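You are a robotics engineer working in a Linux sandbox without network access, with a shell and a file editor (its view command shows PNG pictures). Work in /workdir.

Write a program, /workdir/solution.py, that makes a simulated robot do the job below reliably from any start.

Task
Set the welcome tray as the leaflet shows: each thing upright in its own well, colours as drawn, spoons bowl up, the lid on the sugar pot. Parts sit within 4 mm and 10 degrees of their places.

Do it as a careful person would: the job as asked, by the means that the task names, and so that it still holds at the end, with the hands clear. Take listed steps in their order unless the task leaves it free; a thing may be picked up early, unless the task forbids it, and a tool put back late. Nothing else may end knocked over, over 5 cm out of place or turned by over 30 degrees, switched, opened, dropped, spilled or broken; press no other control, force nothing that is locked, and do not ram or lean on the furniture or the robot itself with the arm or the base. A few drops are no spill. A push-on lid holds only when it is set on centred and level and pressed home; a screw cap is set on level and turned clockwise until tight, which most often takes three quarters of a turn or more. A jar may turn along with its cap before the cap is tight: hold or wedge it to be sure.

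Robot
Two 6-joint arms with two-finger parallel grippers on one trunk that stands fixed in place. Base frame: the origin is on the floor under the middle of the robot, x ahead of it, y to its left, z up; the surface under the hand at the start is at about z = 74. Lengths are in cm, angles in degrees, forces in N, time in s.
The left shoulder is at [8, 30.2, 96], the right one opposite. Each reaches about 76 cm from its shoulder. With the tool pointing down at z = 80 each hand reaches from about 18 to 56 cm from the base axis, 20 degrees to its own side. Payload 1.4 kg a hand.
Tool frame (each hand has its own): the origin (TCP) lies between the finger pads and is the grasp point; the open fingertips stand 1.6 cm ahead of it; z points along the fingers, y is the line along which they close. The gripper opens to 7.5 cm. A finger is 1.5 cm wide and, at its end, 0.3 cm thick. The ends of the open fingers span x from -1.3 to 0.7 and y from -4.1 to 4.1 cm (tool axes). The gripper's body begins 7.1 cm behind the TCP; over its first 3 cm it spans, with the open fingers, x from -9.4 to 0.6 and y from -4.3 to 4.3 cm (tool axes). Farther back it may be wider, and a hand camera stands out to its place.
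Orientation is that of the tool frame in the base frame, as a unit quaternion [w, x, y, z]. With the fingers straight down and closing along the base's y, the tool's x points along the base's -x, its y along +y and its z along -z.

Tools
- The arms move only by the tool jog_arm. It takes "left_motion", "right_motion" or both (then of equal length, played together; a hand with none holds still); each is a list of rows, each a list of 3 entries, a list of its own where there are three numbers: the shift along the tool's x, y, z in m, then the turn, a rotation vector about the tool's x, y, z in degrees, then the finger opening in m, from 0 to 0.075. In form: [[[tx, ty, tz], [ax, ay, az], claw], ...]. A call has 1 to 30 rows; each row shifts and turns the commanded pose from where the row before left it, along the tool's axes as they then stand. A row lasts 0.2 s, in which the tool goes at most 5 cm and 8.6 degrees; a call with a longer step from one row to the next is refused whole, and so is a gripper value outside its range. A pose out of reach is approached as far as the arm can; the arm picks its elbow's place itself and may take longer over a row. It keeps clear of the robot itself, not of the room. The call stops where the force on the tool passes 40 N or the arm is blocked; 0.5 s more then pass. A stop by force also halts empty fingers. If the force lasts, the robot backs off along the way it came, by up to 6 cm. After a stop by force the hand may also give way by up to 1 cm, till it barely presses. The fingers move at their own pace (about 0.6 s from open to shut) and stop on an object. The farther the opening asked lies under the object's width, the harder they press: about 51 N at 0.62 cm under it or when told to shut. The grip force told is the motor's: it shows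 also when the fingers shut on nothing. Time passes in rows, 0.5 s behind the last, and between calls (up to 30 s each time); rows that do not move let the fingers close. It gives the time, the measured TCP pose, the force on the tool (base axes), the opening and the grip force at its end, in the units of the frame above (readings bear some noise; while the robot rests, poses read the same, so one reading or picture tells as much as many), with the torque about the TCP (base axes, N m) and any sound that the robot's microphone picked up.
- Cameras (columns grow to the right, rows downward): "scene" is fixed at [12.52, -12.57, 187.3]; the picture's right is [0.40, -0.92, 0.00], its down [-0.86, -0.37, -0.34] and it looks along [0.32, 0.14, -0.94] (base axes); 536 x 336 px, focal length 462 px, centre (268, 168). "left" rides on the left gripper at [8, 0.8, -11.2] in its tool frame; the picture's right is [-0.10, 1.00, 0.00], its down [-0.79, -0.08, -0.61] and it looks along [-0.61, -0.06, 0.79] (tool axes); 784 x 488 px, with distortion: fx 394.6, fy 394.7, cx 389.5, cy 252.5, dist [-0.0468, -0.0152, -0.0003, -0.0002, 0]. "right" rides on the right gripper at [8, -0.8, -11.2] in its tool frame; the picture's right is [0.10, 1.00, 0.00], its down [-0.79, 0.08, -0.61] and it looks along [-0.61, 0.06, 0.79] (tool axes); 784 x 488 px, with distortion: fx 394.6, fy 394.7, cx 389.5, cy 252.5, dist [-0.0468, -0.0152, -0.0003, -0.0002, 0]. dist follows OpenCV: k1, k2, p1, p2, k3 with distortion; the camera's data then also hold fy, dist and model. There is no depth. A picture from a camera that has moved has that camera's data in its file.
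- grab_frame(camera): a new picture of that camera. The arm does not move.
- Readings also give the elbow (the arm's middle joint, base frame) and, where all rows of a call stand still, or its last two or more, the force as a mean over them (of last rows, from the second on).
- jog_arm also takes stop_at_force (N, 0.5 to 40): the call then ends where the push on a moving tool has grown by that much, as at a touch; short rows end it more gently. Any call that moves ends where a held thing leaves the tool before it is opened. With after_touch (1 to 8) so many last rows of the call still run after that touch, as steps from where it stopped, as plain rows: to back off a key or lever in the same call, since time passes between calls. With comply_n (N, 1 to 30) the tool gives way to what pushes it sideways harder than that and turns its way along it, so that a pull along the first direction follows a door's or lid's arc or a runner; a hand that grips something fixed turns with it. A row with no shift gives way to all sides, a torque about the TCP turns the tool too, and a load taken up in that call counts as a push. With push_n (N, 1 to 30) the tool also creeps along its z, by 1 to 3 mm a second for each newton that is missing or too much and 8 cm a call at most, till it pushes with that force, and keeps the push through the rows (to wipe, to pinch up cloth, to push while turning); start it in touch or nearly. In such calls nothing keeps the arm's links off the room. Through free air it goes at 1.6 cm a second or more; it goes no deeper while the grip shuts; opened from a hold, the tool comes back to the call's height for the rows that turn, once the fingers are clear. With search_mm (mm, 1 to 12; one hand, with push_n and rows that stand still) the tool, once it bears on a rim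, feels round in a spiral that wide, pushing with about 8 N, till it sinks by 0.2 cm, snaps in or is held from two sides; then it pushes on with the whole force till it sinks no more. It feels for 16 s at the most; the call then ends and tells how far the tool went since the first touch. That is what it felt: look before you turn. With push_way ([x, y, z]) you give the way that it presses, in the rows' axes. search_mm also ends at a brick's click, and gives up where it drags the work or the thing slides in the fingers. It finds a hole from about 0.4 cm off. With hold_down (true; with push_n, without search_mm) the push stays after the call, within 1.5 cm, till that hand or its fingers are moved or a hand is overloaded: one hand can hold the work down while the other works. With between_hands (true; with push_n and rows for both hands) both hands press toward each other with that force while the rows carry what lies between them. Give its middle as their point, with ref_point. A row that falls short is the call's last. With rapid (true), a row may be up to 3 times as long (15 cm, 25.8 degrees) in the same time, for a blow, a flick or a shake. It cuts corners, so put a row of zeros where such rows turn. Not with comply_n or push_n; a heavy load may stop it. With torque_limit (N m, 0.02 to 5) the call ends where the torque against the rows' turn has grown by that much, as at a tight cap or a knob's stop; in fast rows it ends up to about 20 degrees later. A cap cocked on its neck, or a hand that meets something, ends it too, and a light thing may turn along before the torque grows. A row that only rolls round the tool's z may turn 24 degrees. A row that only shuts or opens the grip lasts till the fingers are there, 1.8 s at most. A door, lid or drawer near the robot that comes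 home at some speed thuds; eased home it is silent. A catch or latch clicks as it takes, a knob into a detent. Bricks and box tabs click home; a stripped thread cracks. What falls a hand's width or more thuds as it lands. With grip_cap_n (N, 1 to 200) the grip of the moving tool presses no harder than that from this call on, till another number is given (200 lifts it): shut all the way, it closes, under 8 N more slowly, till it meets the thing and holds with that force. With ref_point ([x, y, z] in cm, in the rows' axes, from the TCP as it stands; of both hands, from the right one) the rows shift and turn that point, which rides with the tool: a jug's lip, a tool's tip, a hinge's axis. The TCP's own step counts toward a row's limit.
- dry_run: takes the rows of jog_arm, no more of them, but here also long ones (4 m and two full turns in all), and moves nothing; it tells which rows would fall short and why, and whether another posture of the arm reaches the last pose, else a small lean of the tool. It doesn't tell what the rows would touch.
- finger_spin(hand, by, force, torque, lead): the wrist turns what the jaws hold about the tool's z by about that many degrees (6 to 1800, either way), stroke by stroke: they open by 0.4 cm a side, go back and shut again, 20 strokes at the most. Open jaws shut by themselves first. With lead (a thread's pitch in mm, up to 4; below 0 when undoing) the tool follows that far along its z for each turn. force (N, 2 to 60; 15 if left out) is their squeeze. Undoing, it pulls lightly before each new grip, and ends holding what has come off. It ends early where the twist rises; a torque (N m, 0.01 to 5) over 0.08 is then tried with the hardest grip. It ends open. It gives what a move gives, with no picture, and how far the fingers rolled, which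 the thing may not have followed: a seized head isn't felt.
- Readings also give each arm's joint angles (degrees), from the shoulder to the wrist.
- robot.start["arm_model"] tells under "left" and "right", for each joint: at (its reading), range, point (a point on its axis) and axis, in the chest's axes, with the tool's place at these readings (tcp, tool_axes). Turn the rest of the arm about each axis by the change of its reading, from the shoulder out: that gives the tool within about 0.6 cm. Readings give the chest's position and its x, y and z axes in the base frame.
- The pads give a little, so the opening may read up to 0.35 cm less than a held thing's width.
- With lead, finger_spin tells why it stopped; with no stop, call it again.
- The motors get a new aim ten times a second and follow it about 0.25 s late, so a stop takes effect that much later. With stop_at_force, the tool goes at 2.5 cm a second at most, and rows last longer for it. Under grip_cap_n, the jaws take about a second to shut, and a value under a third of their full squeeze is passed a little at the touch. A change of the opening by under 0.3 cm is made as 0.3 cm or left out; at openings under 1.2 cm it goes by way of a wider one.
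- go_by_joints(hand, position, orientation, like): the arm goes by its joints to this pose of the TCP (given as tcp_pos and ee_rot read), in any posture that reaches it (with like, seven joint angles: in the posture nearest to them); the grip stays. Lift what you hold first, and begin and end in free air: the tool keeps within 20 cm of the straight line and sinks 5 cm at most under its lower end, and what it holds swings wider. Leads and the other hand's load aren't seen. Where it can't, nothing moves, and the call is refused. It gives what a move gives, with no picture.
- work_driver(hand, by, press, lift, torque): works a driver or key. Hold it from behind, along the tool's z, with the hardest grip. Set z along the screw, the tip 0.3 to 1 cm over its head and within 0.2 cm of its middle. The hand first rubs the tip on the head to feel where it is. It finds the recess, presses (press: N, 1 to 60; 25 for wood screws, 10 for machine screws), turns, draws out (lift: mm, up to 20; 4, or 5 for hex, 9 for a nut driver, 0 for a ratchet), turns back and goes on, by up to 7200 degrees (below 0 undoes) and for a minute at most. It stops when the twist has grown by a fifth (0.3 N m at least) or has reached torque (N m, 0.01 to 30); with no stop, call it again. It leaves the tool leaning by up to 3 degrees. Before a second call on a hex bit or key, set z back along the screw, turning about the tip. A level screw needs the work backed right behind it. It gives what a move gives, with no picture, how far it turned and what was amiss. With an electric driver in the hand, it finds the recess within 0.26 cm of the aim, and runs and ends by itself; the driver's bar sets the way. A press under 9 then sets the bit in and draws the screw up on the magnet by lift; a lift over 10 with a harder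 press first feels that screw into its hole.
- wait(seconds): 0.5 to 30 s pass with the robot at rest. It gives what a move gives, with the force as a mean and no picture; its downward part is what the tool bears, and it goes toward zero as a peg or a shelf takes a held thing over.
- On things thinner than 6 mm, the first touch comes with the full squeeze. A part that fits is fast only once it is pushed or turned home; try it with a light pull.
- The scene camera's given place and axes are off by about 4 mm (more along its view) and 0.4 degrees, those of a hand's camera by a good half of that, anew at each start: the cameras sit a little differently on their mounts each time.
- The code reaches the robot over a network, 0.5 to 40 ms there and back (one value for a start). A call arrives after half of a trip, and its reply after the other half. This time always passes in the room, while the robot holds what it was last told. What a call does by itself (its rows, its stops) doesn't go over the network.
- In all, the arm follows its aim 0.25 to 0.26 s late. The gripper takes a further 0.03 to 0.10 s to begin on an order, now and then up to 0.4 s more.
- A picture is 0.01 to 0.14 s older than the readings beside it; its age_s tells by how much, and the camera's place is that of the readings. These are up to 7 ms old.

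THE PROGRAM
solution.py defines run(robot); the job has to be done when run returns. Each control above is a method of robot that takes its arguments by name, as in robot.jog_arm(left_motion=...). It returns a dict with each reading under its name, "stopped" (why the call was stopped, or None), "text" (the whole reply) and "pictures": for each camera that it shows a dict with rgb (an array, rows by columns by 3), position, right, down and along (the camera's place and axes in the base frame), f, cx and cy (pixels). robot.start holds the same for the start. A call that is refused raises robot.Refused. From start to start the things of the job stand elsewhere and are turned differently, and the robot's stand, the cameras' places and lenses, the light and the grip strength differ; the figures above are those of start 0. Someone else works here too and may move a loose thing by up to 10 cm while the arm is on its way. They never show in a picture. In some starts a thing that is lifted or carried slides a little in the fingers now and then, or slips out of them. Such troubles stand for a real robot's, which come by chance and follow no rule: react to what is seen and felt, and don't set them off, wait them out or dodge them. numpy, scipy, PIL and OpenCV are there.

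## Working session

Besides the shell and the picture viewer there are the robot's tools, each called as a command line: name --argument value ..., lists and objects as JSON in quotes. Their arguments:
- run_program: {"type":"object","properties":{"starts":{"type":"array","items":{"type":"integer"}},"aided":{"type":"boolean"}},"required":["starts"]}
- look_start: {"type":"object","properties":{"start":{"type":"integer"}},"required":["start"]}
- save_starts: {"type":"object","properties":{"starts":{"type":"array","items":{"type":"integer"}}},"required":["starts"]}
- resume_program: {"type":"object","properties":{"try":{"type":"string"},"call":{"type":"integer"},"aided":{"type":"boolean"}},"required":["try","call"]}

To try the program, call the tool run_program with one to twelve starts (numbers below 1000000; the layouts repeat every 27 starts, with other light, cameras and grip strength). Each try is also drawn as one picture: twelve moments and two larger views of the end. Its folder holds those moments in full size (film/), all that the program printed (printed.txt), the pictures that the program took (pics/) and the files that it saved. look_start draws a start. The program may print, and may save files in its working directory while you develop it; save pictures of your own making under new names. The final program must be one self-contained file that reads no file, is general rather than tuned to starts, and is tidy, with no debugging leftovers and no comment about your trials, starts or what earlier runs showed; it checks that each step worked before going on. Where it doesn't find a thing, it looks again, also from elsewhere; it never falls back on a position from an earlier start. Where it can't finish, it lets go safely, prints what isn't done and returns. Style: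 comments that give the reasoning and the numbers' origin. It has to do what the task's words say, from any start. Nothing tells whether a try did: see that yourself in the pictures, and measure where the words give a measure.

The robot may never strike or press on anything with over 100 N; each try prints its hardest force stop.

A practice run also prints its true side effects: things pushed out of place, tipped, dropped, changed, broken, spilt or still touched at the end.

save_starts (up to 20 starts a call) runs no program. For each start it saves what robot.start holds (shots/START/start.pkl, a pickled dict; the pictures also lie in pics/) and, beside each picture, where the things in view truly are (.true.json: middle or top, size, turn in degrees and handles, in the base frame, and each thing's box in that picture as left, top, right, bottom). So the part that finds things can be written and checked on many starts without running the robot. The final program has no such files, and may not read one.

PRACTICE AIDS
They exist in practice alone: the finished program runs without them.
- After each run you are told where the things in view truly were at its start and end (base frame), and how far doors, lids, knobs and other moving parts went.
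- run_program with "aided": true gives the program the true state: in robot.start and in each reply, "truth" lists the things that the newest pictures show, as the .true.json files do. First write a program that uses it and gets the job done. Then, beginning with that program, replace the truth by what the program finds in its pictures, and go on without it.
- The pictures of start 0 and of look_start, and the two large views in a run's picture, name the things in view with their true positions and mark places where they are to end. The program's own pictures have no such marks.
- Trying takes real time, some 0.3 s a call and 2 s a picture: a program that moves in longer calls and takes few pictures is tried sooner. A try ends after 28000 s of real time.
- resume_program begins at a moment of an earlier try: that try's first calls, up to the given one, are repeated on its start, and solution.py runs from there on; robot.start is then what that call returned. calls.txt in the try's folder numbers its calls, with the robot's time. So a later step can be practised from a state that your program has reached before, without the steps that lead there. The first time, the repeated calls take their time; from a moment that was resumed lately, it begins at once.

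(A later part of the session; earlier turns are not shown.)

```bash
cd /workdir; cat src/50_arm.py
```

```text
# ------------------------------------------------------------------------------------- an arm

class Calibration:
    """Kalman filter for how an arm's true pose differs from what its motors read."""

    # Standard deviations beforehand, sized to the errors of some millimetres and 2 to 6 degrees.
    OFFSET, SAG, PLAY, FOOT, MOUNT, DRIFT = (slice(*s) for s in ((0, 6), (6, 12), (12, 18), (18, 24), (24, 30), (30, 36)))
    SIGMA = np.r_[1.2, 0.8, 0.8, 2.0, 2.0, 2.5,         # zero of each joint
                  0.01, 0.1, 0.1, 0.25, 0.25, 0.1,      # sag, in degrees per N m of the arm's weight
                  [0.07] * 6,                           # backlash
                  0.8, 0.8, 0.4, 0.5, 0.6, 0.6,         # the arm's foot against the tray
                  [0.25] * 3, [0.25] * 3,               # the camera on the hand
                  [0.04] * 3, [0.07] * 3]               # the rest, which changes with the posture

    def __init__(self, foot):
        self.nominal_foot = foot
        self.state = np.zeros(len(self.SIGMA))
        self.doubt = np.diag(self.SIGMA ** 2)
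        self.sightings = 0

    @property
    def foot(self):
        return nudge(self.nominal_foot, self.state[self.FOOT])

    @property
    def mount_error(self):
        return nudge(np.eye(4), self.state[self.MOUNT])

    @staticmethod
    def axes(frames):
        return np.stack([f[..., :3, k] for f, k in zip(frames, (2, 1, 1, 1, 2, 0))], -2)

    def weight_torques(self, frames):
        """Of the links' rough masses (kg) on each joint, in N m."""
        joints = np.stack([f[..., :3, 3] for f in frames[:6]], -2)
        hand = frames[5][..., :3, 3] + 6 * frames[5][..., :3, 0]
        loads = (((joints[..., 1, :] + joints[..., 2, :]) / 2, 1.5, 2), ((joints[..., 2, :] + joints[..., 3, :]) / 2, 1.0, 3),
                 (joints[..., 4, :], 0.5, 4), (hand, 1.0, 6))
        moment = sum(np.cross(at[..., None, :] - joints, -0.0981 * mass * Z) * (np.arange(6) < borne_by)[:, None]
                     for at, mass, borne_by in loads)
        return (moment * self.axes(frames)).sum(-1)

    def joint_error(self, q, play=0.0):
        s = self.state
        return s[self.OFFSET] + s[self.SAG] * self.weight_torques(forward(q)) + s[self.PLAY] * play

    def predict(self, q, play, mount):
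        """The camera's pose at the joint readings q, and its derivative by the state."""
        frames = [self.foot @ f for f in forward(q + self.joint_error(q, play))]
        tool = frames[6]
        camera = nudge(tool @ self.mount_error @ mount, self.state[self.DRIFT])
        eye = camera[:3, 3]
        joints = np.array([np.r_[np.cross(axis, eye - f[:3, 3]) * np.radians(1), axis]
                           for f, axis in zip(frames, self.axes(frames))]).T
        return camera, np.hstack([joints, joints * self.weight_torques(frames), joints * play, lever(eye - self.foot[:3, 3]),
                                  lever(eye - tool[:3, 3]) @ np.kron(np.eye(2), tool[:3, :3]), np.eye(6)])

    def moved(self, by):
        """What was learnt about the drift fades over some 30 degrees of joint travel."""
        keep = np.ones(len(self.state))
        keep[self.DRIFT] = np.exp(-np.linalg.norm(by) / 30)
        self.state *= keep
        self.doubt = self.doubt * np.outer(keep, keep) + np.diag(self.SIGMA ** 2 * (1 - keep ** 2))

    def learn(self, slope, step, information):
        """Takes in a fit that moved the camera by `step` from the prediction."""
        # No picture is trusted beyond 0.2 mm and 0.04 degrees; the first ones less, as the
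        # derivatives are still taken some degrees away from the truth.
        floor = spread(0.02, 0.04) * (100 if self.sightings < 2 else 1)
        before = slope @ self.doubt @ slope.T
        pull = (information + inv(before)) @ step
        gain = self.doubt @ slope.T @ inv(np.eye(6) + information @ (before + floor))
        self.state = self.state + gain @ pull
        self.doubt = self.doubt - gain @ information @ slope @ self.doubt
        self.doubt = (self.doubt + self.doubt.T) / 2
        self.sightings += 1


SQUEEZE = 20.0          # N; light cartons bear it.  The spoon and the card get twice that, lest they swivel.
# Friction leaves each joint about so many degrees short of its aim.
LAG = np.array([0.06, 0.33, 0.1, 0.14, 0.16, 0.08])


class Arm:
    """One arm.  `joints`, `tool` and all targets are true values; only `read` and `aim` are the motors'."""

    def __init__(self, robot, name, base):
        self.robot, self.name = robot, name
        self.foot_in_base = shift(6, 30 * SIDE[name], 96)
        self.calibration = Calibration(base @ self.foot_in_base)
        self.play = np.zeros(6)
        self.reply = robot.start
        self.read = self.aim = self.to_joints(self.reading())
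        self.dragged = self.aim             # where friction alone would have left the joints
        self.width = self.opening = min(robot.start[name + "_width"], FULLY_OPEN)
        picture = robot.start["pictures"][name]
        self.lens = Lens(picture)
        self.given_mount = inv(self.reading()) @ camera_pose(picture)
        self.mount = self.given_mount       # the camera's true pose on the fingers' frame
        self.mat_rgb = None
        self.load = None                    # the thing in the hand
        self.hold = None                    # its pose in the tool's frame
        self.gripped = 0.0                  # the opening at which it is held; 0 once it has slipped out
        self.parked = False
        self.other = None                   # the other arm

    def reading(self):
        w, x, y, z = self.reply[self.name + "_ee_rot"]
        m = shift(*self.reply[self.name + "_tcp_pos"])
        m[:3, :3] = Rotation.from_quat([x, y, z, w]).as_matrix()
        return m

    def to_joints(self, tool_in_base):
        return inverse(inv(self.foot_in_base) @ tool_in_base)

    def note(self, read):
        """Takes a new joint reading.  Backlash changes sides within 0.3 degrees of travel."""
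        if np.isfinite(read).all():
            self.play = np.clip(self.play + (read - self.read) / 0.3, -1, 1)
            self.calibration.moved(read - self.read)
            self.read = read

    @property
    def flange(self):
        """From the end of the kinematic chain to the fingers' frame."""
        return self.calibration.mount_error @ self.given_mount @ inv(self.mount)

    @property
    def tool(self):
        return self.calibration.predict(self.read, self.play, self.given_mount)[0] @ inv(self.mount)

    @property
    def joints(self):
        return self.read + self.calibration.joint_error(self.read, self.play)

    def pose_at(self, q):
        return self.calibration.foot @ forward(q)[6] @ self.flange

    def solve(self, tools):
        return inverse(inv(self.calibration.foot) @ tools @ inv(self.flange))

    @property
    def stops(self):
        """The joints' lowest and highest angles; the true ones and the readings both have to keep within the ranges."""
        offset = self.calibration.state[Calibration.OFFSET]
        return JOINT_LOW + np.maximum(offset, 0), JOINT_HIGH + np.minimum(offset, 0)

    def slack(self, q):
        """Degrees to the nearest joint stop; -inf beyond reach."""
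        low, high = self.stops
        return np.nan_to_num(np.minimum(q - low, high - q).min(-1), nan=-np.inf)

    def within_reach(self, column):
        """Joint angles for column coordinates; the wrist is drawn in and tilted where it has to be."""
        low, high = self.stops
        column, reach = np.array(column), np.hypot(*to_column(low + 1)[1:3])
        column[..., 1] = np.minimum(column[..., 1], np.sqrt(np.maximum(reach ** 2 - column[..., 2] ** 2, 0)))
        q = from_column(column)
        q[..., 3] = np.clip(q[..., 3], low[3] + 1, high[3] - 1)
        return q

    def raised(self, q, by):
        return self.within_reach(to_column(q) + (0, 0, by, 0, 0, 0))

    def for_motors(self, q):
        return q - self.calibration.joint_error(q, self.play)

    def rows(self, aims):
        tools = forward(np.vstack([self.aim, aims]))[6]
        steps = inv(tools[:-1]) @ tools[1:]
        spins = Rotation.from_matrix(steps[:, :3, :3]).as_rotvec(degrees=True)
        return {self.name + "_motion": [[(s[:3, 3] / 100).tolist(), r.tolist(), self.opening / 100]
                                        for s, r in zip(steps, spins)]}

    def send(self, aims, **options):
        """Plays motor aims, one a row; raises Trouble if the arm was stopped or has lost its load."""
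        self.parked, aims = False, np.array(aims)
        for _ in range(12):
            try:
                self.reply = self.robot.jog_arm(**self.rows(aims[:30]), **options)
            except self.robot.Refused as refusal:
                raise Trouble(f"the {self.name} arm refuses: {refusal}") from refusal
            self.width, stopped = self.reply[self.name + "_width"], self.reply["stopped"] or ""
            self.dragged = functools.reduce(lambda q, aim: np.clip(q, aim - LAG, aim + LAG), aims[:30], self.read)
            self.note(self.to_joints(self.reading()))
            self.aim = self.read if stopped else aims[:30][-1]
            # The robot also says so when a thing only shifts, as the card does when it snaps into line.
            gone = "left the tool" in stopped
            least = 0.04 if self.gripped < 1 else self.gripped - 0.6 if gone else 0.3
            if self.gripped and self.width < least:
                self.gripped = 0.0
                raise Trouble(f"the {self.load.name} slipped out of the fingers")
            if gone:
                aims = self.paced(aims[np.linalg.norm(aims - self.read, axis=1).argmin():], 1.0)
            elif stopped:
                raise Trouble(f"the {self.name} arm {stopped}")
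            elif not len(aims := aims[30:]):
                return
        raise Trouble(f"the {self.name} arm keeps stopping")

    def trim(self, most):
        """After a move through free air, half of the miss is put down to sag and drift, which last."""
        miss = np.clip(between(*forward([self.dragged, self.read])[6]), -most, most)
        aim = inverse(nudge(forward(self.aim)[6], miss - np.clip(miss / 2, -0.25, 0.25)))
        self.aim = aim if np.isfinite(aim).all() else self.aim

    def paced(self, aims, pace):
        """Rows along a dense path of motor aims, of `pace` cm or 7.5 degrees at most.

        They start gently and end more gently still, so that the soft arm comes to rest without swinging.
        """
        aims = np.vstack([self.aim, aims])
        tools = forward(aims)[6]
        steps = inv(tools[:-1]) @ tools[1:]
        spin = np.degrees(Rotation.from_matrix(steps[:, :3, :3]).magnitude())
        time = np.r_[0, np.cumsum(np.maximum(np.linalg.norm(steps[:, :3, 3], axis=1) / pace, spin / 7.5) + 1e-6)]
        for count in itertools.count(2):
            k = np.arange(count)
            ticks = np.cumsum(np.minimum(np.minimum((k + 1) / 2.5, ((count - k) / 3.5) ** 1.5), 1))
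            if ticks[-1] >= time[-1]:
                ticks = np.r_[ticks / ticks[-1], 1] * time[-1]
                return np.stack([np.interp(ticks, time, column) for column in aims.T], 1)

    def follow(self, path, pace=4.0):
        """Travels along a dense path of joint angles."""
        self.send(self.paced(self.for_motors(path), pace))
        # Sag explains a centimetre; beyond that the controller has held the arm back.
        if np.linalg.norm(forward(self.aim)[6][:3, 3] - forward(self.read)[6][:3, 3]) > 2:
            self.aim = self.read
            raise Trouble(f"the {self.name} arm fell short")
        self.trim(np.inf)

    def rise(self, by):
        self.follow(np.linspace(self.joints, self.raised(self.joints, by), 8), 2.0)

    def travel_to(self, poses):
        """By how much the motors have to turn for the tool to go from where it is to these poses."""
        path = self.solve(np.array([self.tool, *poses]))
        if self.slack(path[1:]).min() < -4 or not np.isfinite(path).all():
            raise Trouble(f"the {self.name} arm does not reach there")
        return self.for_motors(path[1:]) - self.for_motors(path[0])

    def glide(self, target, pace=1.2, touching=False):
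        """Moves the tool straight to a pose near by, leading each joint by its lag.

        Against something in the way it presses with about 0.5 N for each millimetre left to go.
        """
        here, times = self.tool, np.linspace(0, 1, 7)[1:]
        path = self.read + self.travel_to([nudge(here, t * between(here, target)) for t in times])
        lead = LAG * np.clip((path[-1] - self.read) / 0.05, -1, 1)
        push = self.aim - np.clip(self.aim, self.read - LAG, self.read + LAG)
        self.send(self.paced(path + lead + np.outer(1 - times, push), pace))
        if not touching:
            self.trim(0.5)

    def stir(self, radius):
        """Circles about the present aim, so that a thing pressed on a rim finds the opening."""
        angles = np.radians(np.arange(0, 481, 40))
        radii = radius * np.minimum(np.minimum(angles, angles[::-1]) / 1.2, 1)
        self.send(self.aim + self.travel_to(shift(radii * np.cos(angles), radii * np.sin(angles)) @ self.tool))

    def relax(self):
        """Takes off whatever push the arm exerts; friction keeps it where it is."""
        self.send(self.paced([self.read], 1.0))

    def open(self, opening, rows=2):
        self.opening, self.gripped = float(min(opening, FULLY_OPEN)), 0.0
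        self.send([self.aim] * rows)

    def shut(self, force):
        self.opening = 0.0
        self.send([self.aim] * 4, grip_cap_n=force)

    def allows(self, path):
        """Whether the controller, which keeps the arm off the robot itself, would follow this path."""
        aims = self.paced(self.for_motors(path), 2.5)
        aims = aims[np.unique(np.linspace(0, len(aims) - 1, 30).round().astype(int))]
        try:
            return "fall short" not in self.robot.dry_run(**self.rows(aims))["text"]
        except self.robot.Refused:
            return False

    def balls(self):
        """Balls that cover the hand and what it holds."""
        balls = hand_balls(max(self.width, self.opening))
        if self.load:
            points = apply(self.hold, self.load.kind.bumpers)
            balls = np.vstack([balls, np.c_[points, np.zeros(len(points))]])
        return balls

    def body(self, q):
        """The centres, in the tray's frame, and the radii of balls that cover the arm and its load in postures."""
        joints = [(self.calibration.foot @ frame)[..., :3, 3] for frame in forward(q)[1:5]]
        links = [np.linspace(a, b, 7, axis=-2) for a, b in zip(joints, joints[1:])]
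        hand = self.balls()
        return np.concatenate([*links, apply(self.pose_at(q), hand[:, :3])], -2), np.r_[[5.0] * 21, hand[:, 3] + 0.6]

    def bulk(self, q):
        """Those balls (x, y, z, radius) in one posture that hide more than the fingers do."""
        centres, radii = self.body(q)
        return np.c_[centres, radii][radii > 0.6]

    def apart(self, postures, others):
        """For each posture the least gap to the other arm in any of its postures."""
        (centres, radii), (far, sizes) = self.body(postures), self.other.body(others)
        return np.array([(cdist(own, far.reshape(-1, 3)) - radii[:, None] - np.tile(sizes, len(others))).min() for own in centres])

    def fingers(self):
        """The fingers as blockers."""
        tool = self.tool
        return [(Solid(corners), tool, 0.08) for corners in finger_pieces(self.width)]

    def look(self, blockers):
        """Takes a picture, finds the camera's true pose from it and improves the calibration."""
        picture = self.robot.grab_frame(camera=self.name)["pictures"][self.name]
        self.note(self.to_joints(camera_pose(picture) @ inv(self.given_mount)))
        cal, other = self.calibration, self.other
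        guess, slope = cal.predict(self.read, self.play, self.given_mount)
        view = View(picture, guess)
        view.read, view.play = self.read, self.play
        view.with_fingers = self.lens.free_mask(self.mount) & view.beside(
            (ball[:3] + ball[3] * SIGHTS[::5], 0) for ball in other.bulk(other.joints))
        view.free = view.with_fingers & self.lens.free_mask(self.mount, self.width) & view.beside(
            (apply(other.tool, corners), 0.2) for corners in finger_pieces(other.width))
        blockers = blockers + [(solid, arm.tool @ arm.hold, 0.4) for arm in (self, other) if arm.load for solid in arm.load.kind.solids]
        unsure = np.sqrt(np.trace((slope @ cal.doubt @ slope.T)[3:, 3:]))
        # Should the picture not fit, the arm may have been bent by a touch, or the mat been pushed.
        for tries, wider, pushed, least in ((60 if unsure > 2 else 8 if unsure > 0.6 else 1, 1, 0, 20), (12, 6, 0, 45), (40, 2, 1.2, 90)):
            doubt = cal.doubt.copy()
            doubt[cal.FOOT, cal.FOOT] += spread((pushed, pushed, 0), (0, 0, pushed))
            information, count, share = align(view, guess, wider * slope @ doubt @ slope.T, blockers, tries)
            # While the arm is uncalibrated, only a wide view of the wells rules out a false fit.
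            if share > 0.5 and count > (120 if unsure > 2 else least):
                cal.doubt = doubt
                cal.learn(slope, between(guess, view.pose), information)
                break
        view.pose = cal.predict(self.read, self.play, self.given_mount)[0]
        self.mat_rgb = view.classify(self.mat_rgb)
        return view

    def realign(self, view, blockers):
        """Sets the pose of an earlier view anew, with all that has been learnt since."""
        cal = copy.deepcopy(self.calibration)
        cal.moved(np.inf)
        guess, slope = cal.predict(view.read, view.play, self.given_mount)
        if align(view, guess, slope @ cal.doubt @ slope.T, blockers)[2] < 0.5:
            view.pose = guess
        self.mat_rgb = view.classify(self.mat_rgb)

    def find_fingers(self, views):
        """Fits the camera's place on the hand to the open fingers, which alone stay sharp in the views' mean."""
        mean = copy.copy(views[0])
        mean.rgb = np.mean([view.rgb for view in views], 0, dtype=np.float32)
        mean.free, mean.pose = self.lens.free_mask(), self.given_mount.copy()
        parts = []
        for side in (1, -1):
            corners = (FINGER_OUTLINE + self.width / 2 * Y) * (1, side, 1)
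            for a, b, count in zip(corners, corners[1:], (14, 8, 3, 2, 10, 16)):
                parts += [(a + (b - a) * (k + 0.5) / count, side * unit(b - a)) for k in range(count)]
        points, along = np.array(parts).transpose(1, 0, 2)
        outward = unit(np.cross(along, points - mean.eye))
        outward *= np.sign(outward[25, 2])          # point 25 is on a fingertip's end
        for span in narrowing(14) + [2.5] * 2:
            found, across, weight = mean.edges(points, along, outward, span, lambda c, *_: -c.sum(-1) / 1.7)
            miss, slope = mean.linearise(points, mean.eye, found, across)
            slope, w, firm = slope[:, :3], robust(miss, weight, span), np.eye(3) / 0.25 ** 2
            pull = slope.T * w @ miss + firm @ (self.given_mount[:3, 3] - mean.eye)
            mean.pose[:3, 3] += np.linalg.solve(slope.T * w @ slope + firm, pull)
        self.mount = mean.pose


def route(arm, start, end, room, balls, margin=1.5):
    """A dense path of joint angles between two postures that keeps clear of the room and the other arm, or None.

    The lowest path is preferred, since a thing that slips out of the fingers then falls least.
    """
    a, b = to_column(start), to_column(end)
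    ends = arm.pose_at(np.array([start, end]))
    clear = np.minimum(room.clearance(ends, balls), margin) - 0.1
    for rise, pull_in in ((0, 0), (2, 0), (4, 0), (6, 0), (8, 0), (11, 0), (8, 6), (12, 6), (15, 10), (18, 14), (-np.inf, 0)):
        first, last = a.copy(), b.copy()
        first[2], last[2] = np.maximum((a[2], b[2]), max(a[2], b[2]) + rise)
        t = np.linspace(0, 1, 36)[:, None]
        across = first + (last - first) * t - pull_in * np.sin(np.pi * t) * (0, 1, 0, 0, 0, 0)
        up, down = (np.linspace(*pair, 2 + int(abs(pair[0][2] - pair[1][2]))) for pair in ((a, first), (last, b)))
        path = arm.within_reach(np.vstack([up, across, down]))
        path[0], path[-1] = start, end
        if arm.slack(path[2:-2]).min() < min(0, *arm.slack(path[[0, -1]])) or not np.isfinite(path).all():
            continue
        # Near its ends a path may be as tight as they are.
        poses = arm.pose_at(path)
        aside = np.linalg.norm(poses[:, None, :2, 3] - ends[:, :2, 3], axis=-1) + abs(path[:, None, 5] - path[[0, -1], 5]) / 10
        if (room.clearance(poses, balls) >= np.minimum((clear + 0.5 * np.maximum(aside - 0.3, 0)).min(1), margin)).all():
            # The controller keeps the links apart, but not the fingers and the cameras.
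            gaps = arm.apart(path, arm.other.joints[None])
            if gaps.min() > min(gaps[0] - 0.3, margin):
                return path
    return None
```

```bash
cd /workdir; cat src/55_plan.py; cat src/20_world.py
```

```text
# ------------------------------------------------------------------------------------ planning

# The tool's angle from a thing's axis; when it is positive, the camera's side is the lower one.
# Only -35 and 55 to 62 clear the table both while a thing lies and once it stands.
LEANS = (-150, -120, -90, -60, -35, -28, -15, 0, 12, 24, 36, 46, 55, 62, 75, 90, 120, 150)
GRIP = [("tool", float, (4, 4)), ("width", float), ("span", float), ("cost", float)]
PAD = np.array([-0.2, 0, 0.6])   # the middle of the part of the pads that grips
TAKE, RELEASE = 1.0, 0.6         # by how much the fingers have to open beyond a thing's width, at least
CARD_PINCH = 9.8                 # the fingertips pinch the top 1.4 cm of the card, about this height
SLANT = 0.6                      # the sine of the steepest line along which the fingers may close


def grips(headings, width, heights, leans=LEANS, asides=(0,), depths=(PAD[2],), span=None, cost=0.0):
    """Tool poses in a thing's frame; of each list of places the first is the best.

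    The pads hold the thing `width` apart, at the tool's z `depths`; on the way they pass its `span`.
    """
    return np.array([(shift(z=height) @ turn(Z, heading) @ shift(aside) @ turn(Y, 180 - lean) @ shift(-PAD[0], 0, -depth),
                      width, span or width, cost + 0.6 * i + 0.5 * abs(aside) + k)
                     for heading, lean, aside, (i, height), (k, depth)
                     in itertools.product(headings, leans, asides, enumerate(heights), enumerate(depths))], GRIP)


def carton_grips(depth, width, heights):
    return np.r_[grips([0], width, heights, depths=(0.6, 1.1)),
                 grips([90], depth, heights, asides=(0, width / 4, -width / 4))]


GRIPS = {
    **{name: carton_grips(2.2, 4.6, (4.6, 5.4, 3.4)) for name in KINDS if "tea" in name},
    "shortbread": carton_grips(1.6, 3.0, (5.6, 6.5, 4.0)),
    "milk": np.r_[grips([0], 4.2, (4.9, 4.0)), grips([0], 2.85, [8.55], cost=3)],
    "card": grips([90, 270], 0.2, [CARD_PINCH + 0.3], leans=(-15, 0, 12), span=1.0),
    **{name: grips([0], 4.0, (3.3, 3.8, 2.5)) for name in KINDS if "jam" in name},
    "pot": grips([0], 5.2, (3.0, 3.4)),
    "lid": grips([0], 1.3, [2.3], depths=[1.05]),
    "spoon": grips([0, 180], 2.1, [9.0]),
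    **{name: grips([0], 3.4, (2.7, 2.2, 1.7), depths=(0.6, 1.1), span=3.6) for name in KINDS if "capsule" in name},
    "cup": grips(np.arange(0, 360, 15), 5.7, (4.4, 3.4)),
}


def way_up(tools, up=Z):
    """The steepest direction in which the fingers can leave a thing."""
    closing = tools[..., :3, 1]
    return unit(up - closing * (closing @ up)[..., None])


@functools.lru_cache(maxsize=None)
def usable_grips(name, up):
    """Which grips the open hand can take from above, if `up` is that direction in the thing's frame."""
    kind, tools, up = KINDS[name], GRIPS[name]["tool"], unit(np.array(up))
    usable = (tools[:, :3, 2] @ up < -0.2) & (abs(tools[:, :3, 1] @ up) < SLANT)
    balls = hand_balls(GRIPS[name]["span"][usable] + TAKE)
    centres, way = apply(tools[usable], balls[..., :3]), way_up(tools[usable], up)
    depth = np.full(centres.shape[:2], -np.inf)
    for height in (0, 0.7, 1.5, 2.5, 4, 6, 8):
        points = centres + height * way[:, None]
        near = np.linalg.norm(points - kind.middle, axis=-1) < kind.size + balls[..., 3] + 0.3
        for solid in kind.solids:
            depth[near] = np.maximum(depth[near], solid.depth(points[near]))
    usable[usable] = (depth + balls[..., 3]).max(1, initial=-1) < -0.15
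    return usable


def equivalents(kind, poses):
    """The poses spun about the thing's own axis in all ways that look the same."""
    return (poses[..., None, :, :] @ turn(Z, np.linspace(0, 360, kind.symmetry or 24, endpoint=False))).reshape(-1, 4, 4)


def askew(seat, tilt, lean=0.0):
    """The pose that the card would have in line with fingers of that tilt, while it has that lean in its slot.

    The card is held by its faces, and with the tool upright the slots are often out of reach.
    So the tool tilts away from the robot, and the card stands askew between the fingers.
    """
    return SEATS[seat][0] @ turn(Y, -lean) @ shift(z=CARD_PINCH) @ turn(Y, lean - tilt) @ shift(z=-CARD_PINCH)


def tilt_of(tool):
    """By how much the fingers point away from the robot."""
    return 90 - angle_between(tool[:3, 2], X)


def swung(tool, angle):
    """The tool turned away from the robot about the wrist; a degree is 0.4 cm at the fingers and 0.6 at the card's foot."""
    wrist = apply(tool, -(HAND + WRIST) * Z)
    return shift(*wrist) @ turn(Y, -angle) @ shift(*-wrist) @ tool


def on_free_spots(kind, attitudes, room):
    """The attitudes set down on the freest spots of the mat."""
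    points = grid(*[np.arange(low + 2.5, high - 2.4, 1.0) for low, high in MAT], [85.0])
    walls = Obstacles([(*p[:6], 100) for p in room.prisms if p[6] > MAT_Z])
    merit = walls.distance(points) - 0.002 * abs(points[:, 1]) + 0.002 * points[:, 0]
    places = []
    for _ in range(20 if attitudes else 0):
        spot = points[merit.argmax()]
        merit[np.linalg.norm(points - spot, axis=1) < 6] = -np.inf
        poses = lowered(kind, shift(*spot) @ np.array(attitudes) @ shift(*-kind.middle))
        plans = apply(poses, kind.bumpers) * (1, 1, 0) + (0, 0, 85)
        places += list(poses[(walls.distance(plans).min(1) > 0.9) & inside(plans, MAT, -0.5).all(1)])
    return places


def headings(pose):
    """A pose's attitude, turned about the vertical in steps of 30 degrees."""
    return list(turn(Z, np.arange(0, 360, 30)) @ shift(*-pose[:3, 3]) @ pose)


def resting_places(thing, room):
    """Where a thing may wait for another grip: upright if it can stand, and lying if it lies."""
    kind = thing.kind
    attitudes = headings(np.eye(4))[:12 // (kind.symmetry or 12) * kind.stands]
    if thing.pose[2, 2] < 0.7:
        attitudes += headings(levelled(kind, thing.pose)[0] if thing.pose[2, 2] > -0.7 else kind.rests[1])
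    return on_free_spots(kind, attitudes, room)


def rate(arm, tools, openings, room, fussy, margin=1.0):
    """Joint angles and costs of tool poses; `fussy` weighs the lean, which spoils the camera's view.

    A pose needs 1.5 degrees to the joints' stops and 1.7 mm of room, times the `margin`.
    """
    joints = arm.solve(tools)
    slack = arm.slack(joints)
    i = np.nonzero(slack > 1.5 * margin)[0]
    slack[i] = np.minimum(slack[i], arm.slack(arm.solve(shift(z=3) @ tools[i])) + 2)
    i = np.nonzero(slack > 1.5 * margin)[0]
    cost = np.full(len(tools), np.inf)
    for part in np.array_split(i, 1 + len(i) // 3000):
        gap = np.minimum(room.clearance(tools[part], hand_balls(openings[part])), 1.5)
        lean = np.degrees(np.arctan2(-tools[part, 2, 0], -tools[part, 2, 2]))
        awkward = fussy[part] * (np.maximum(abs(lean - 10) - 15, 0) / 12) ** 2 + 8 * tools[part, 2, 1] ** 2
        cost[part] = np.where(gap > 0.17 * margin, 1.2 / np.maximum(gap, 0.1) - 0.8 + 12 / (slack[part] + 1) + awkward, np.inf)
    return joints, cost


class Plan:
    """The cheapest chain of moves that brings a thing to one of its goals.

    A place is a set of equivalent poses: where the thing is, its goal, or a resting place.  The
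    table lists which arm can hold it at which pose with which grip; a move joins two rows that
    share arm and grip.
    """
    START, GOAL = 0, 1
    MOVE = 10.0                   # the cost of one more move, against that of tight or awkward ones
    ROW = [("arm", int), ("pose", int), ("grip", int), ("joints", float, 6), ("cost", float)]

    def __init__(self, thing, goals, seat, arms, room, tried):
        """The `goals` are poses, in that `seat` if any; rows like those already `tried` cost more."""
        self.thing, self.arms, self.room, self.tried, self.grips = thing, arms, room, tried, GRIPS[thing.name]
        self.seats = {self.START: thing.seat, self.GOAL: seat}
        places = [[(thing.pose, 0.0)], [(pose, 0.0) for pose in goals]] + [[(pose, 0.0)] for pose in resting_places(thing, room)]
        for k, name in self.seats.items():
            if name and thing.name == "card":
                places[k] = [(askew(name, tilt), tilt / (1 + 4 * k)) for tilt in range(12 * k, 37, 1 + k)]
        entries = [(same, k, price) for k, place in enumerate(places) for pose, price in place
                   for same in equivalents(thing.kind, pose)]
        self.poses, self.place, self.price = (np.array(column) for column in zip(*entries))
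        self.fussy = np.where(self.place == self.GOAL, 1.0, 0.6)
        self.table = self.rows(self.place <= self.GOAL)
        self.searched = False
        self.solve()

    def rows(self, which):
        usable = np.zeros((len(self.poses), len(self.grips)), bool)
        for k in np.nonzero(which)[0]:
            usable[k] = usable_grips(self.thing.name, tuple((self.poses[k, 2, :3] * 25).round() + 0.0))
        pose, grip = np.nonzero(usable)
        tools = self.poses[pose] @ self.grips["tool"][grip]
        openings = self.grips["span"][grip] + np.where(self.place[pose] == self.GOAL, RELEASE, TAKE)
        tables = []
        for k, arm in enumerate(self.arms):
            joints, cost = rate(arm, tools, openings, self.room, self.fussy[pose])
            table = np.zeros(len(pose), self.ROW)
            table["arm"], table["pose"], table["grip"] = k, pose, grip
            table["joints"], table["cost"] = joints, cost + self.price[pose]
            tables.append(table[np.isfinite(cost)])
        table = np.concatenate(tables)
        for row in self.tried:
            table["cost"][self.like(table, row)] += 6
        return table

    @staticmethod
    def like(table, row):
        return (table["arm"] == row["arm"]) & (abs(table["joints"] - row["joints"]).max(1, initial=0) < 8)

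    def solve(self):
        """Finds the cost to go from each place; resting places count only if there's no easy direct move."""
        t = self.table
        place = self.place[t["pose"]]
        self.to_go = np.full(self.place.max() + 1, np.inf)
        self.to_go[self.GOAL] = 0
        for _ in range(5):
            self.arrive = np.where(place == self.START, np.inf, t["cost"] + self.to_go[place])
            finish = np.full((len(self.arms), len(self.grips)), np.inf)
            np.minimum.at(finish, (t["arm"], t["grip"]), self.arrive)
            self.leave = self.MOVE + t["cost"] + self.grips["cost"][t["grip"]] + finish[t["arm"], t["grip"]]
            np.minimum.at(self.to_go, place, self.leave)
        self.cost = self.to_go[self.START]
        if self.cost > 2 * self.MOVE + 2 and not self.searched:
            self.searched = True
            self.table = np.r_[t, self.rows(self.place > self.GOAL)]
            self.solve()

    def first_move(self):
        """The table's rows for taking the thing and for setting it down."""
        t = self.table
        take = t[np.where(self.place[t["pose"]] == self.START, self.leave, np.inf).argmin()]
        return take, t[np.where((t["arm"] == take["arm"]) & (t["grip"] == take["grip"]), self.arrive, np.inf).argmin()]

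    def forbid(self, row):
        """Strikes out a row that proved impossible, and all with nearly the same posture."""
        self.table = self.table[~self.like(self.table, row)]
        self.solve()

    def targets(self, arm, opening, room):
        """Where to set the thing down as it really lies in the hand: pose, joint angles and place, best first."""
        # Setting it down anywhere, or back where it was, or however it hangs, is better than letting it fall.
        anyhow = on_free_spots(self.thing.kind, headings(arm.tool @ arm.hold), room)
        poses, place = np.array([*self.poses, *anyhow]), np.r_[self.place, np.full(len(anyhow), -1)]
        price = np.r_[self.price + np.minimum(self.to_go, 100)[self.place] + 100 * (self.place == self.START), np.full(len(anyhow), 1000)]
        tools = poses @ inv(arm.hold)
        joints, cost = rate(arm, tools, np.full(len(tools), opening), room, np.r_[self.fussy, np.zeros(len(anyhow))], 0.1)
        cost += price
        cost[(tools[:, 2, 2] > -0.1) | (abs(tools[:, 2, 1]) > SLANT)] = np.inf
        return [(poses[k], joints[k], place[k]) for k in np.argsort(cost)[:np.isfinite(cost).sum()]]


# ------------------------------------------------------------------------- the fixed furniture
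# All of it is measured from pictures, in the tray's frame.

TABLE_Z, MAT_Z, TRAY_Z, RACK_Z = 74.0, 75.2, 77.4, 77.2
TRAY = ((-11.3, 11.3), (-18.0, 18.0))
MAT = ((-21.1, 11.0), (-42.9, 42.9))
RACK = ((7.4, 11.0), (-42.0, -20.5))
TABLE = ((-25.5, 14.0), (-57.0, 57.0))               # the part of it where things may lie
FURNITURE = [block(*TRAY, (MAT_Z, TRAY_Z)), block(*MAT, (TABLE_Z, MAT_Z)), block(*RACK, (MAT_Z, RACK_Z))]
CLOTHS = ((14.0, 40.0), (-60.0, -2.0), 79.5)         # the duster and the shirts behind the mat
LEAFLET = np.array([0.866, 0.0, -0.5, 25.3])         # it leans back by 30 degrees and stands behind this plane
LEAFLET_SPAN = (-3.0, 48.0)
PLATFORM = ((-9.0, 15.6), (-42.0, 42.0), 85.2)       # the arms' common foot plate, in the base frame

# The wells in the leaflet's order: x, y, depth, then the radius, or half the length along x and along y.
WELLS = {
    "blue tea": (6.05, 14.2, 1.6, 1.2, 2.4), "green tea": (6.05, 8.4, 1.6, 1.2, 2.4), "yellow tea": (6.05, 2.6, 1.6, 1.2, 2.4),
    "shortbread 1": (6.05, -3.6, 1.6, 0.9, 1.6), "shortbread 2": (6.05, -8.0, 1.6, 0.9, 1.6), "milk": (6.05, -14.2, 1.6, 2.2),
    "card": (10.25, 2.0, 1.6, 0.16, 4.6),
    "red jam": (-0.75, 14.2, 1.4, 2.1), "orange jam": (-0.75, 8.0, 1.4, 2.1), "purple jam": (-0.75, 1.8, 1.4, 2.1),
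    "pot": (-0.15, -5.4, 1.2, 2.7), "spoon 1": (-0.55, -11.4, 1.8, 0.2, 0.48), "spoon 2": (-0.55, -15.4, 1.8, 0.2, 0.48),
    "gold capsule 1": (-7.55, 15.2, 1.2, 1.63), "teal capsule 1": (-7.55, 10.2, 1.2, 1.63),
    "gold capsule 2": (-7.55, 5.2, 1.2, 1.63), "teal capsule 2": (-7.55, 0.2, 1.2, 1.63),
    "cup 1": (-7.35, -5.8, 1.2, 2.92), "cup 2": (-7.35, -14.0, 1.2, 2.92),
}
# The rack's slots, in which the spoons and the card stand at first.
SLOTS = {"spoon 3": (9.27, -22.75, 1.6, 0.2, 0.48), "spoon 4": (9.27, -27.55, 1.6, 0.2, 0.48), "card 2": (9.07, -36.75, 1.6, 0.16, 4.6)}
STEPS = [step for well in WELLS for step in ((well, "lid") if well == "pot" else (well,))]

# Where a thing stands when it is seated, and how deep below the rim.  The cups' handles point to
# the robot.  The lid's plug reaches 0.7 cm into the pot, which is 4 cm high.
SEATS = {name: (shift(x, y, rim - depth) @ turn(Z, 180 * ("cup" in name)), depth)
         for holes, rim in ((WELLS, TRAY_Z), (SLOTS, RACK_Z)) for name, (x, y, depth, *_) in holes.items()}
SEATS["lid"] = (SEATS["pot"][0] @ shift(z=4.0 - 0.7), 0.7)


def sort_of(seat):
    return seat.rstrip(" 1234")


def inside(points, area, margin=0.0):
    (x0, x1), (y0, y1) = area[:2]
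    x, y = points[..., 0], points[..., 1]
    return (x > x0 - margin) & (x < x1 + margin) & (y > y0 - margin) & (y < y1 + margin)


def height_maps():
    """The furniture's height for each millimetre of the table: with the holes closed, and open.

    The holes are made 2.5 mm wider all round, so that a roughly known thing still sinks in.
    """
    xs, ys = (np.arange(low + 0.05, high, 0.1) for low, high in TABLE)
    points = grid(xs, ys).reshape(len(xs), len(ys), 2)
    tops = np.select([inside(points, TRAY), inside(points, RACK), inside(points, MAT)], [TRAY_Z, RACK_Z, MAT_Z], TABLE_Z)
    floors = tops.copy()
    for x, y, depth, *size in [*WELLS.values(), *SLOTS.values()]:
        off = abs(points - (x, y))
        floors[((off - size).max(-1) if len(size) == 2 else np.linalg.norm(off, axis=-1) - size[0]) < 0.25] -= depth
    return tops, floors


TOPS, FLOORS = height_maps()


def ground_height(points, heights=FLOORS):
    i, j = (np.clip((points[..., k] - TABLE[k][0]) * 10, 0, heights.shape[k] - 1).astype(int) for k in (0, 1))
    return heights[i, j]


def landmark_edges():
    """Points on the wells' rims and the furniture's outlines.

    A row holds the point, the outward direction, how the colour changes going inward, and when
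    the point is on the outline: 0 always, 1 if its side faces the camera, -1 if it faces away.
    """
    # A change of hue alone is not mistaken for the edge of a shadow.
    darker, redder = unit(np.array([[-1.0, -1, -1], [1, -0.2, -0.8]]))
    rows = []

    def sides(xs, ys, heights, changes, pitch):
        corners = np.array([(xs[0], ys[0]), (xs[0], ys[1]), (xs[1], ys[1]), (xs[1], ys[0]), (xs[0], ys[0])])
        for a, b, outward, change in zip(corners, corners[1:], (-X, Y, X, -Y), changes):
            count = int(np.ceil(np.linalg.norm(b - a) / pitch))
            for t, (z, when) in itertools.product((np.arange(count) + 0.5) / count, heights):
                if change is not None:
                    rows.append(np.r_[a + (b - a) * t, z, outward, change, when])

    for x, y, _, *size in WELLS.values():
        if len(size) == 1:
            for a in np.linspace(0, 2 * np.pi, 28, endpoint=False):
                outward = np.array([np.cos(a), np.sin(a), 0])
                rows.append(np.r_[(x, y, TRAY_Z) + size[0] * outward, outward, darker, 0])
        else:
            sides((x - size[0], x + size[0]), (y - size[1], y + size[1]), [(TRAY_Z, 0)], [darker] * 4, 0.6)
    sides(*TRAY, [(TRAY_Z, -1), (MAT_Z + 0.15, 1)], [redder, redder, darker, redder], 0.8)      # its shadow hides the foot
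    sides(*MAT, [(MAT_Z, -1), (TABLE_Z, 1)], [-redder] * 4, 1.0)
    sides(*RACK, [(RACK_Z, -1), (MAT_Z + 0.15, 1)], [redder, redder, None, None], 1.0)
    return np.array(rows)


LANDMARKS = landmark_edges()


# ------------------------------------------------------------------------------------ the hand
# A finger as the cameras show it: at each z of the tool, the x of its back edge and its
# thickness.  Its front edge is straight.

FINGER = np.array([(1.6, -0.4, 0.3), (0.0, -1.75, 0.5), (-1.45, -2.7, 0.7), (-3.2, -3.8, 1.45), (-4.4, -6.3, 2.1),
                   (-5.0, -9.6, 2.4), (-6.5, -9.6, 2.7)])
FINGER_FRONT = 0.7
FULLY_OPEN = 7.5
# Its silhouette in its own hand's camera: x, distance from the pad's face, z.
FINGER_OUTLINE = np.array([(-3.76, 0, -3.2), (-1.72, 0, 0.02), (-0.46, 0, 1.4), (0.6, 0, 1.42), (0.6, 0.28, 1.42),
                           (0.75, 0.66, -1.45), (0.75, 1.56, -3.6)])


def finger_pieces(width):
    """The corners of convex pieces that make up both fingers."""
    return [np.array([(x, side * (width / 2 + y), z) for z, back, thick in FINGER[k:k + 2]
                      for x in (back, FINGER_FRONT) for y in (0, thick)])
            for side in (1, -1) for k in range(len(FINGER) - 1)]


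def shut_hand():
    """Balls (x, y, z, radius, finger) that cover the hand: points on the fingers, larger ones behind."""
    balls = []
    for z in (1.6, 0.8, 0.0, -0.7, -1.45, -2.3, -3.2, -4.4, -5.0):
        back, thick = (np.interp(-z, -FINGER[:, 0], FINGER[:, k]) for k in (1, 2))
        for x in np.linspace(back, FINGER_FRONT, int(np.ceil((FINGER_FRONT - back) / 1.7)) + 1):
            balls += [(x, side * y, z, 0, side) for side in (1, -1) for y in (0, thick)]
    balls += [(x, y, -7.5, 1.2, 0) for x in (-8.6, -6, -3, -0.4) for y in (-3.6, -1.2, 1.2, 3.6)]      # slide rail
    balls += [(-8.3, 0, -9.6, 1.9, 0)] + [(-CRANK, 0, z, 3.0, 0) for z in (-11, -14, -17)]            # motors
    balls += [(x, 0, -12, 0.9, 0) for x in (0, 1.5, 3, 4.5, 6)]                                        # camera rod
    balls += [(8.3, y, -12, 1.8, 0) for y in (-0.8, 0.8)]                                              # camera
    return np.array(balls, float)


SHUT_HAND = shut_hand()


def hand_balls(width):
    """The hand's balls (x, y, z, radius) at an opening, or at each of an array of openings."""
    return SHUT_HAND[:, :4] + np.asarray(width)[..., None, None] / 2 * SHUT_HAND[:, 4:] * (0, 1, 0, 0)


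class Obstacles:
    """The room as upright prisms with rounded corners, so that straight up is always free."""

    def __init__(self, prisms):
        """A prism is x, y, heading, half length, half width, rounding radius, top."""
        self.prisms = np.array(prisms, float).reshape(-1, 7)

    def distance(self, points):
        """From each point to the nearest prism or the leaflet, up to 5 cm; negative inside."""
        flat = points.reshape(-1, 3).astype(np.float32)
        near = np.maximum(-(flat @ LEAFLET[:3] + LEAFLET[3]),
                          np.maximum(LEAFLET_SPAN[0] - flat[:, 1], flat[:, 1] - LEAFLET_SPAN[1]))
        near = np.minimum(near, flat[:, 2] - TABLE_Z)
        for x, y, heading, a, b, radius, top in self.prisms.tolist():
            size = np.hypot(a, b) + radius + 5
            i = np.nonzero((flat[:, 2] < top + 5) & (abs(flat[:, 0] - x) < size) & (abs(flat[:, 1] - y) < size))[0]
            dx, dy, dz = (flat[i] - np.float32([x, y, top])).T
            c, s = np.cos(np.radians(heading)), np.sin(np.radians(heading))
            u, v = abs(c * dx + s * dy) - a, abs(c * dy - s * dx) - b
            side = np.hypot(np.maximum(u, 0), np.maximum(v, 0)) + np.minimum(np.maximum(u, v), 0) - radius
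            gap = np.hypot(np.maximum(side, 0), np.maximum(dz, 0)) + np.minimum(np.maximum(side, dz), 0)
            near[i] = np.minimum(near[i], gap)
        return np.minimum(near, 5).reshape(points.shape[:-1])

    def clearance(self, poses, balls):
        """The least room (up to 2 cm or more) around balls that ride on each of the poses."""
        return (self.distance(apply(poses, balls[..., :3])) - balls[..., 3]).min(-1)


def prism(xs, ys, top, frame=np.eye(4)):
    x, y, _ = apply(frame, np.array([np.mean(xs), np.mean(ys), 0]))
    return (x, y, np.degrees(np.arctan2(frame[1, 0], frame[0, 0])), np.ptp(xs) / 2, np.ptp(ys) / 2, 0, top)
```

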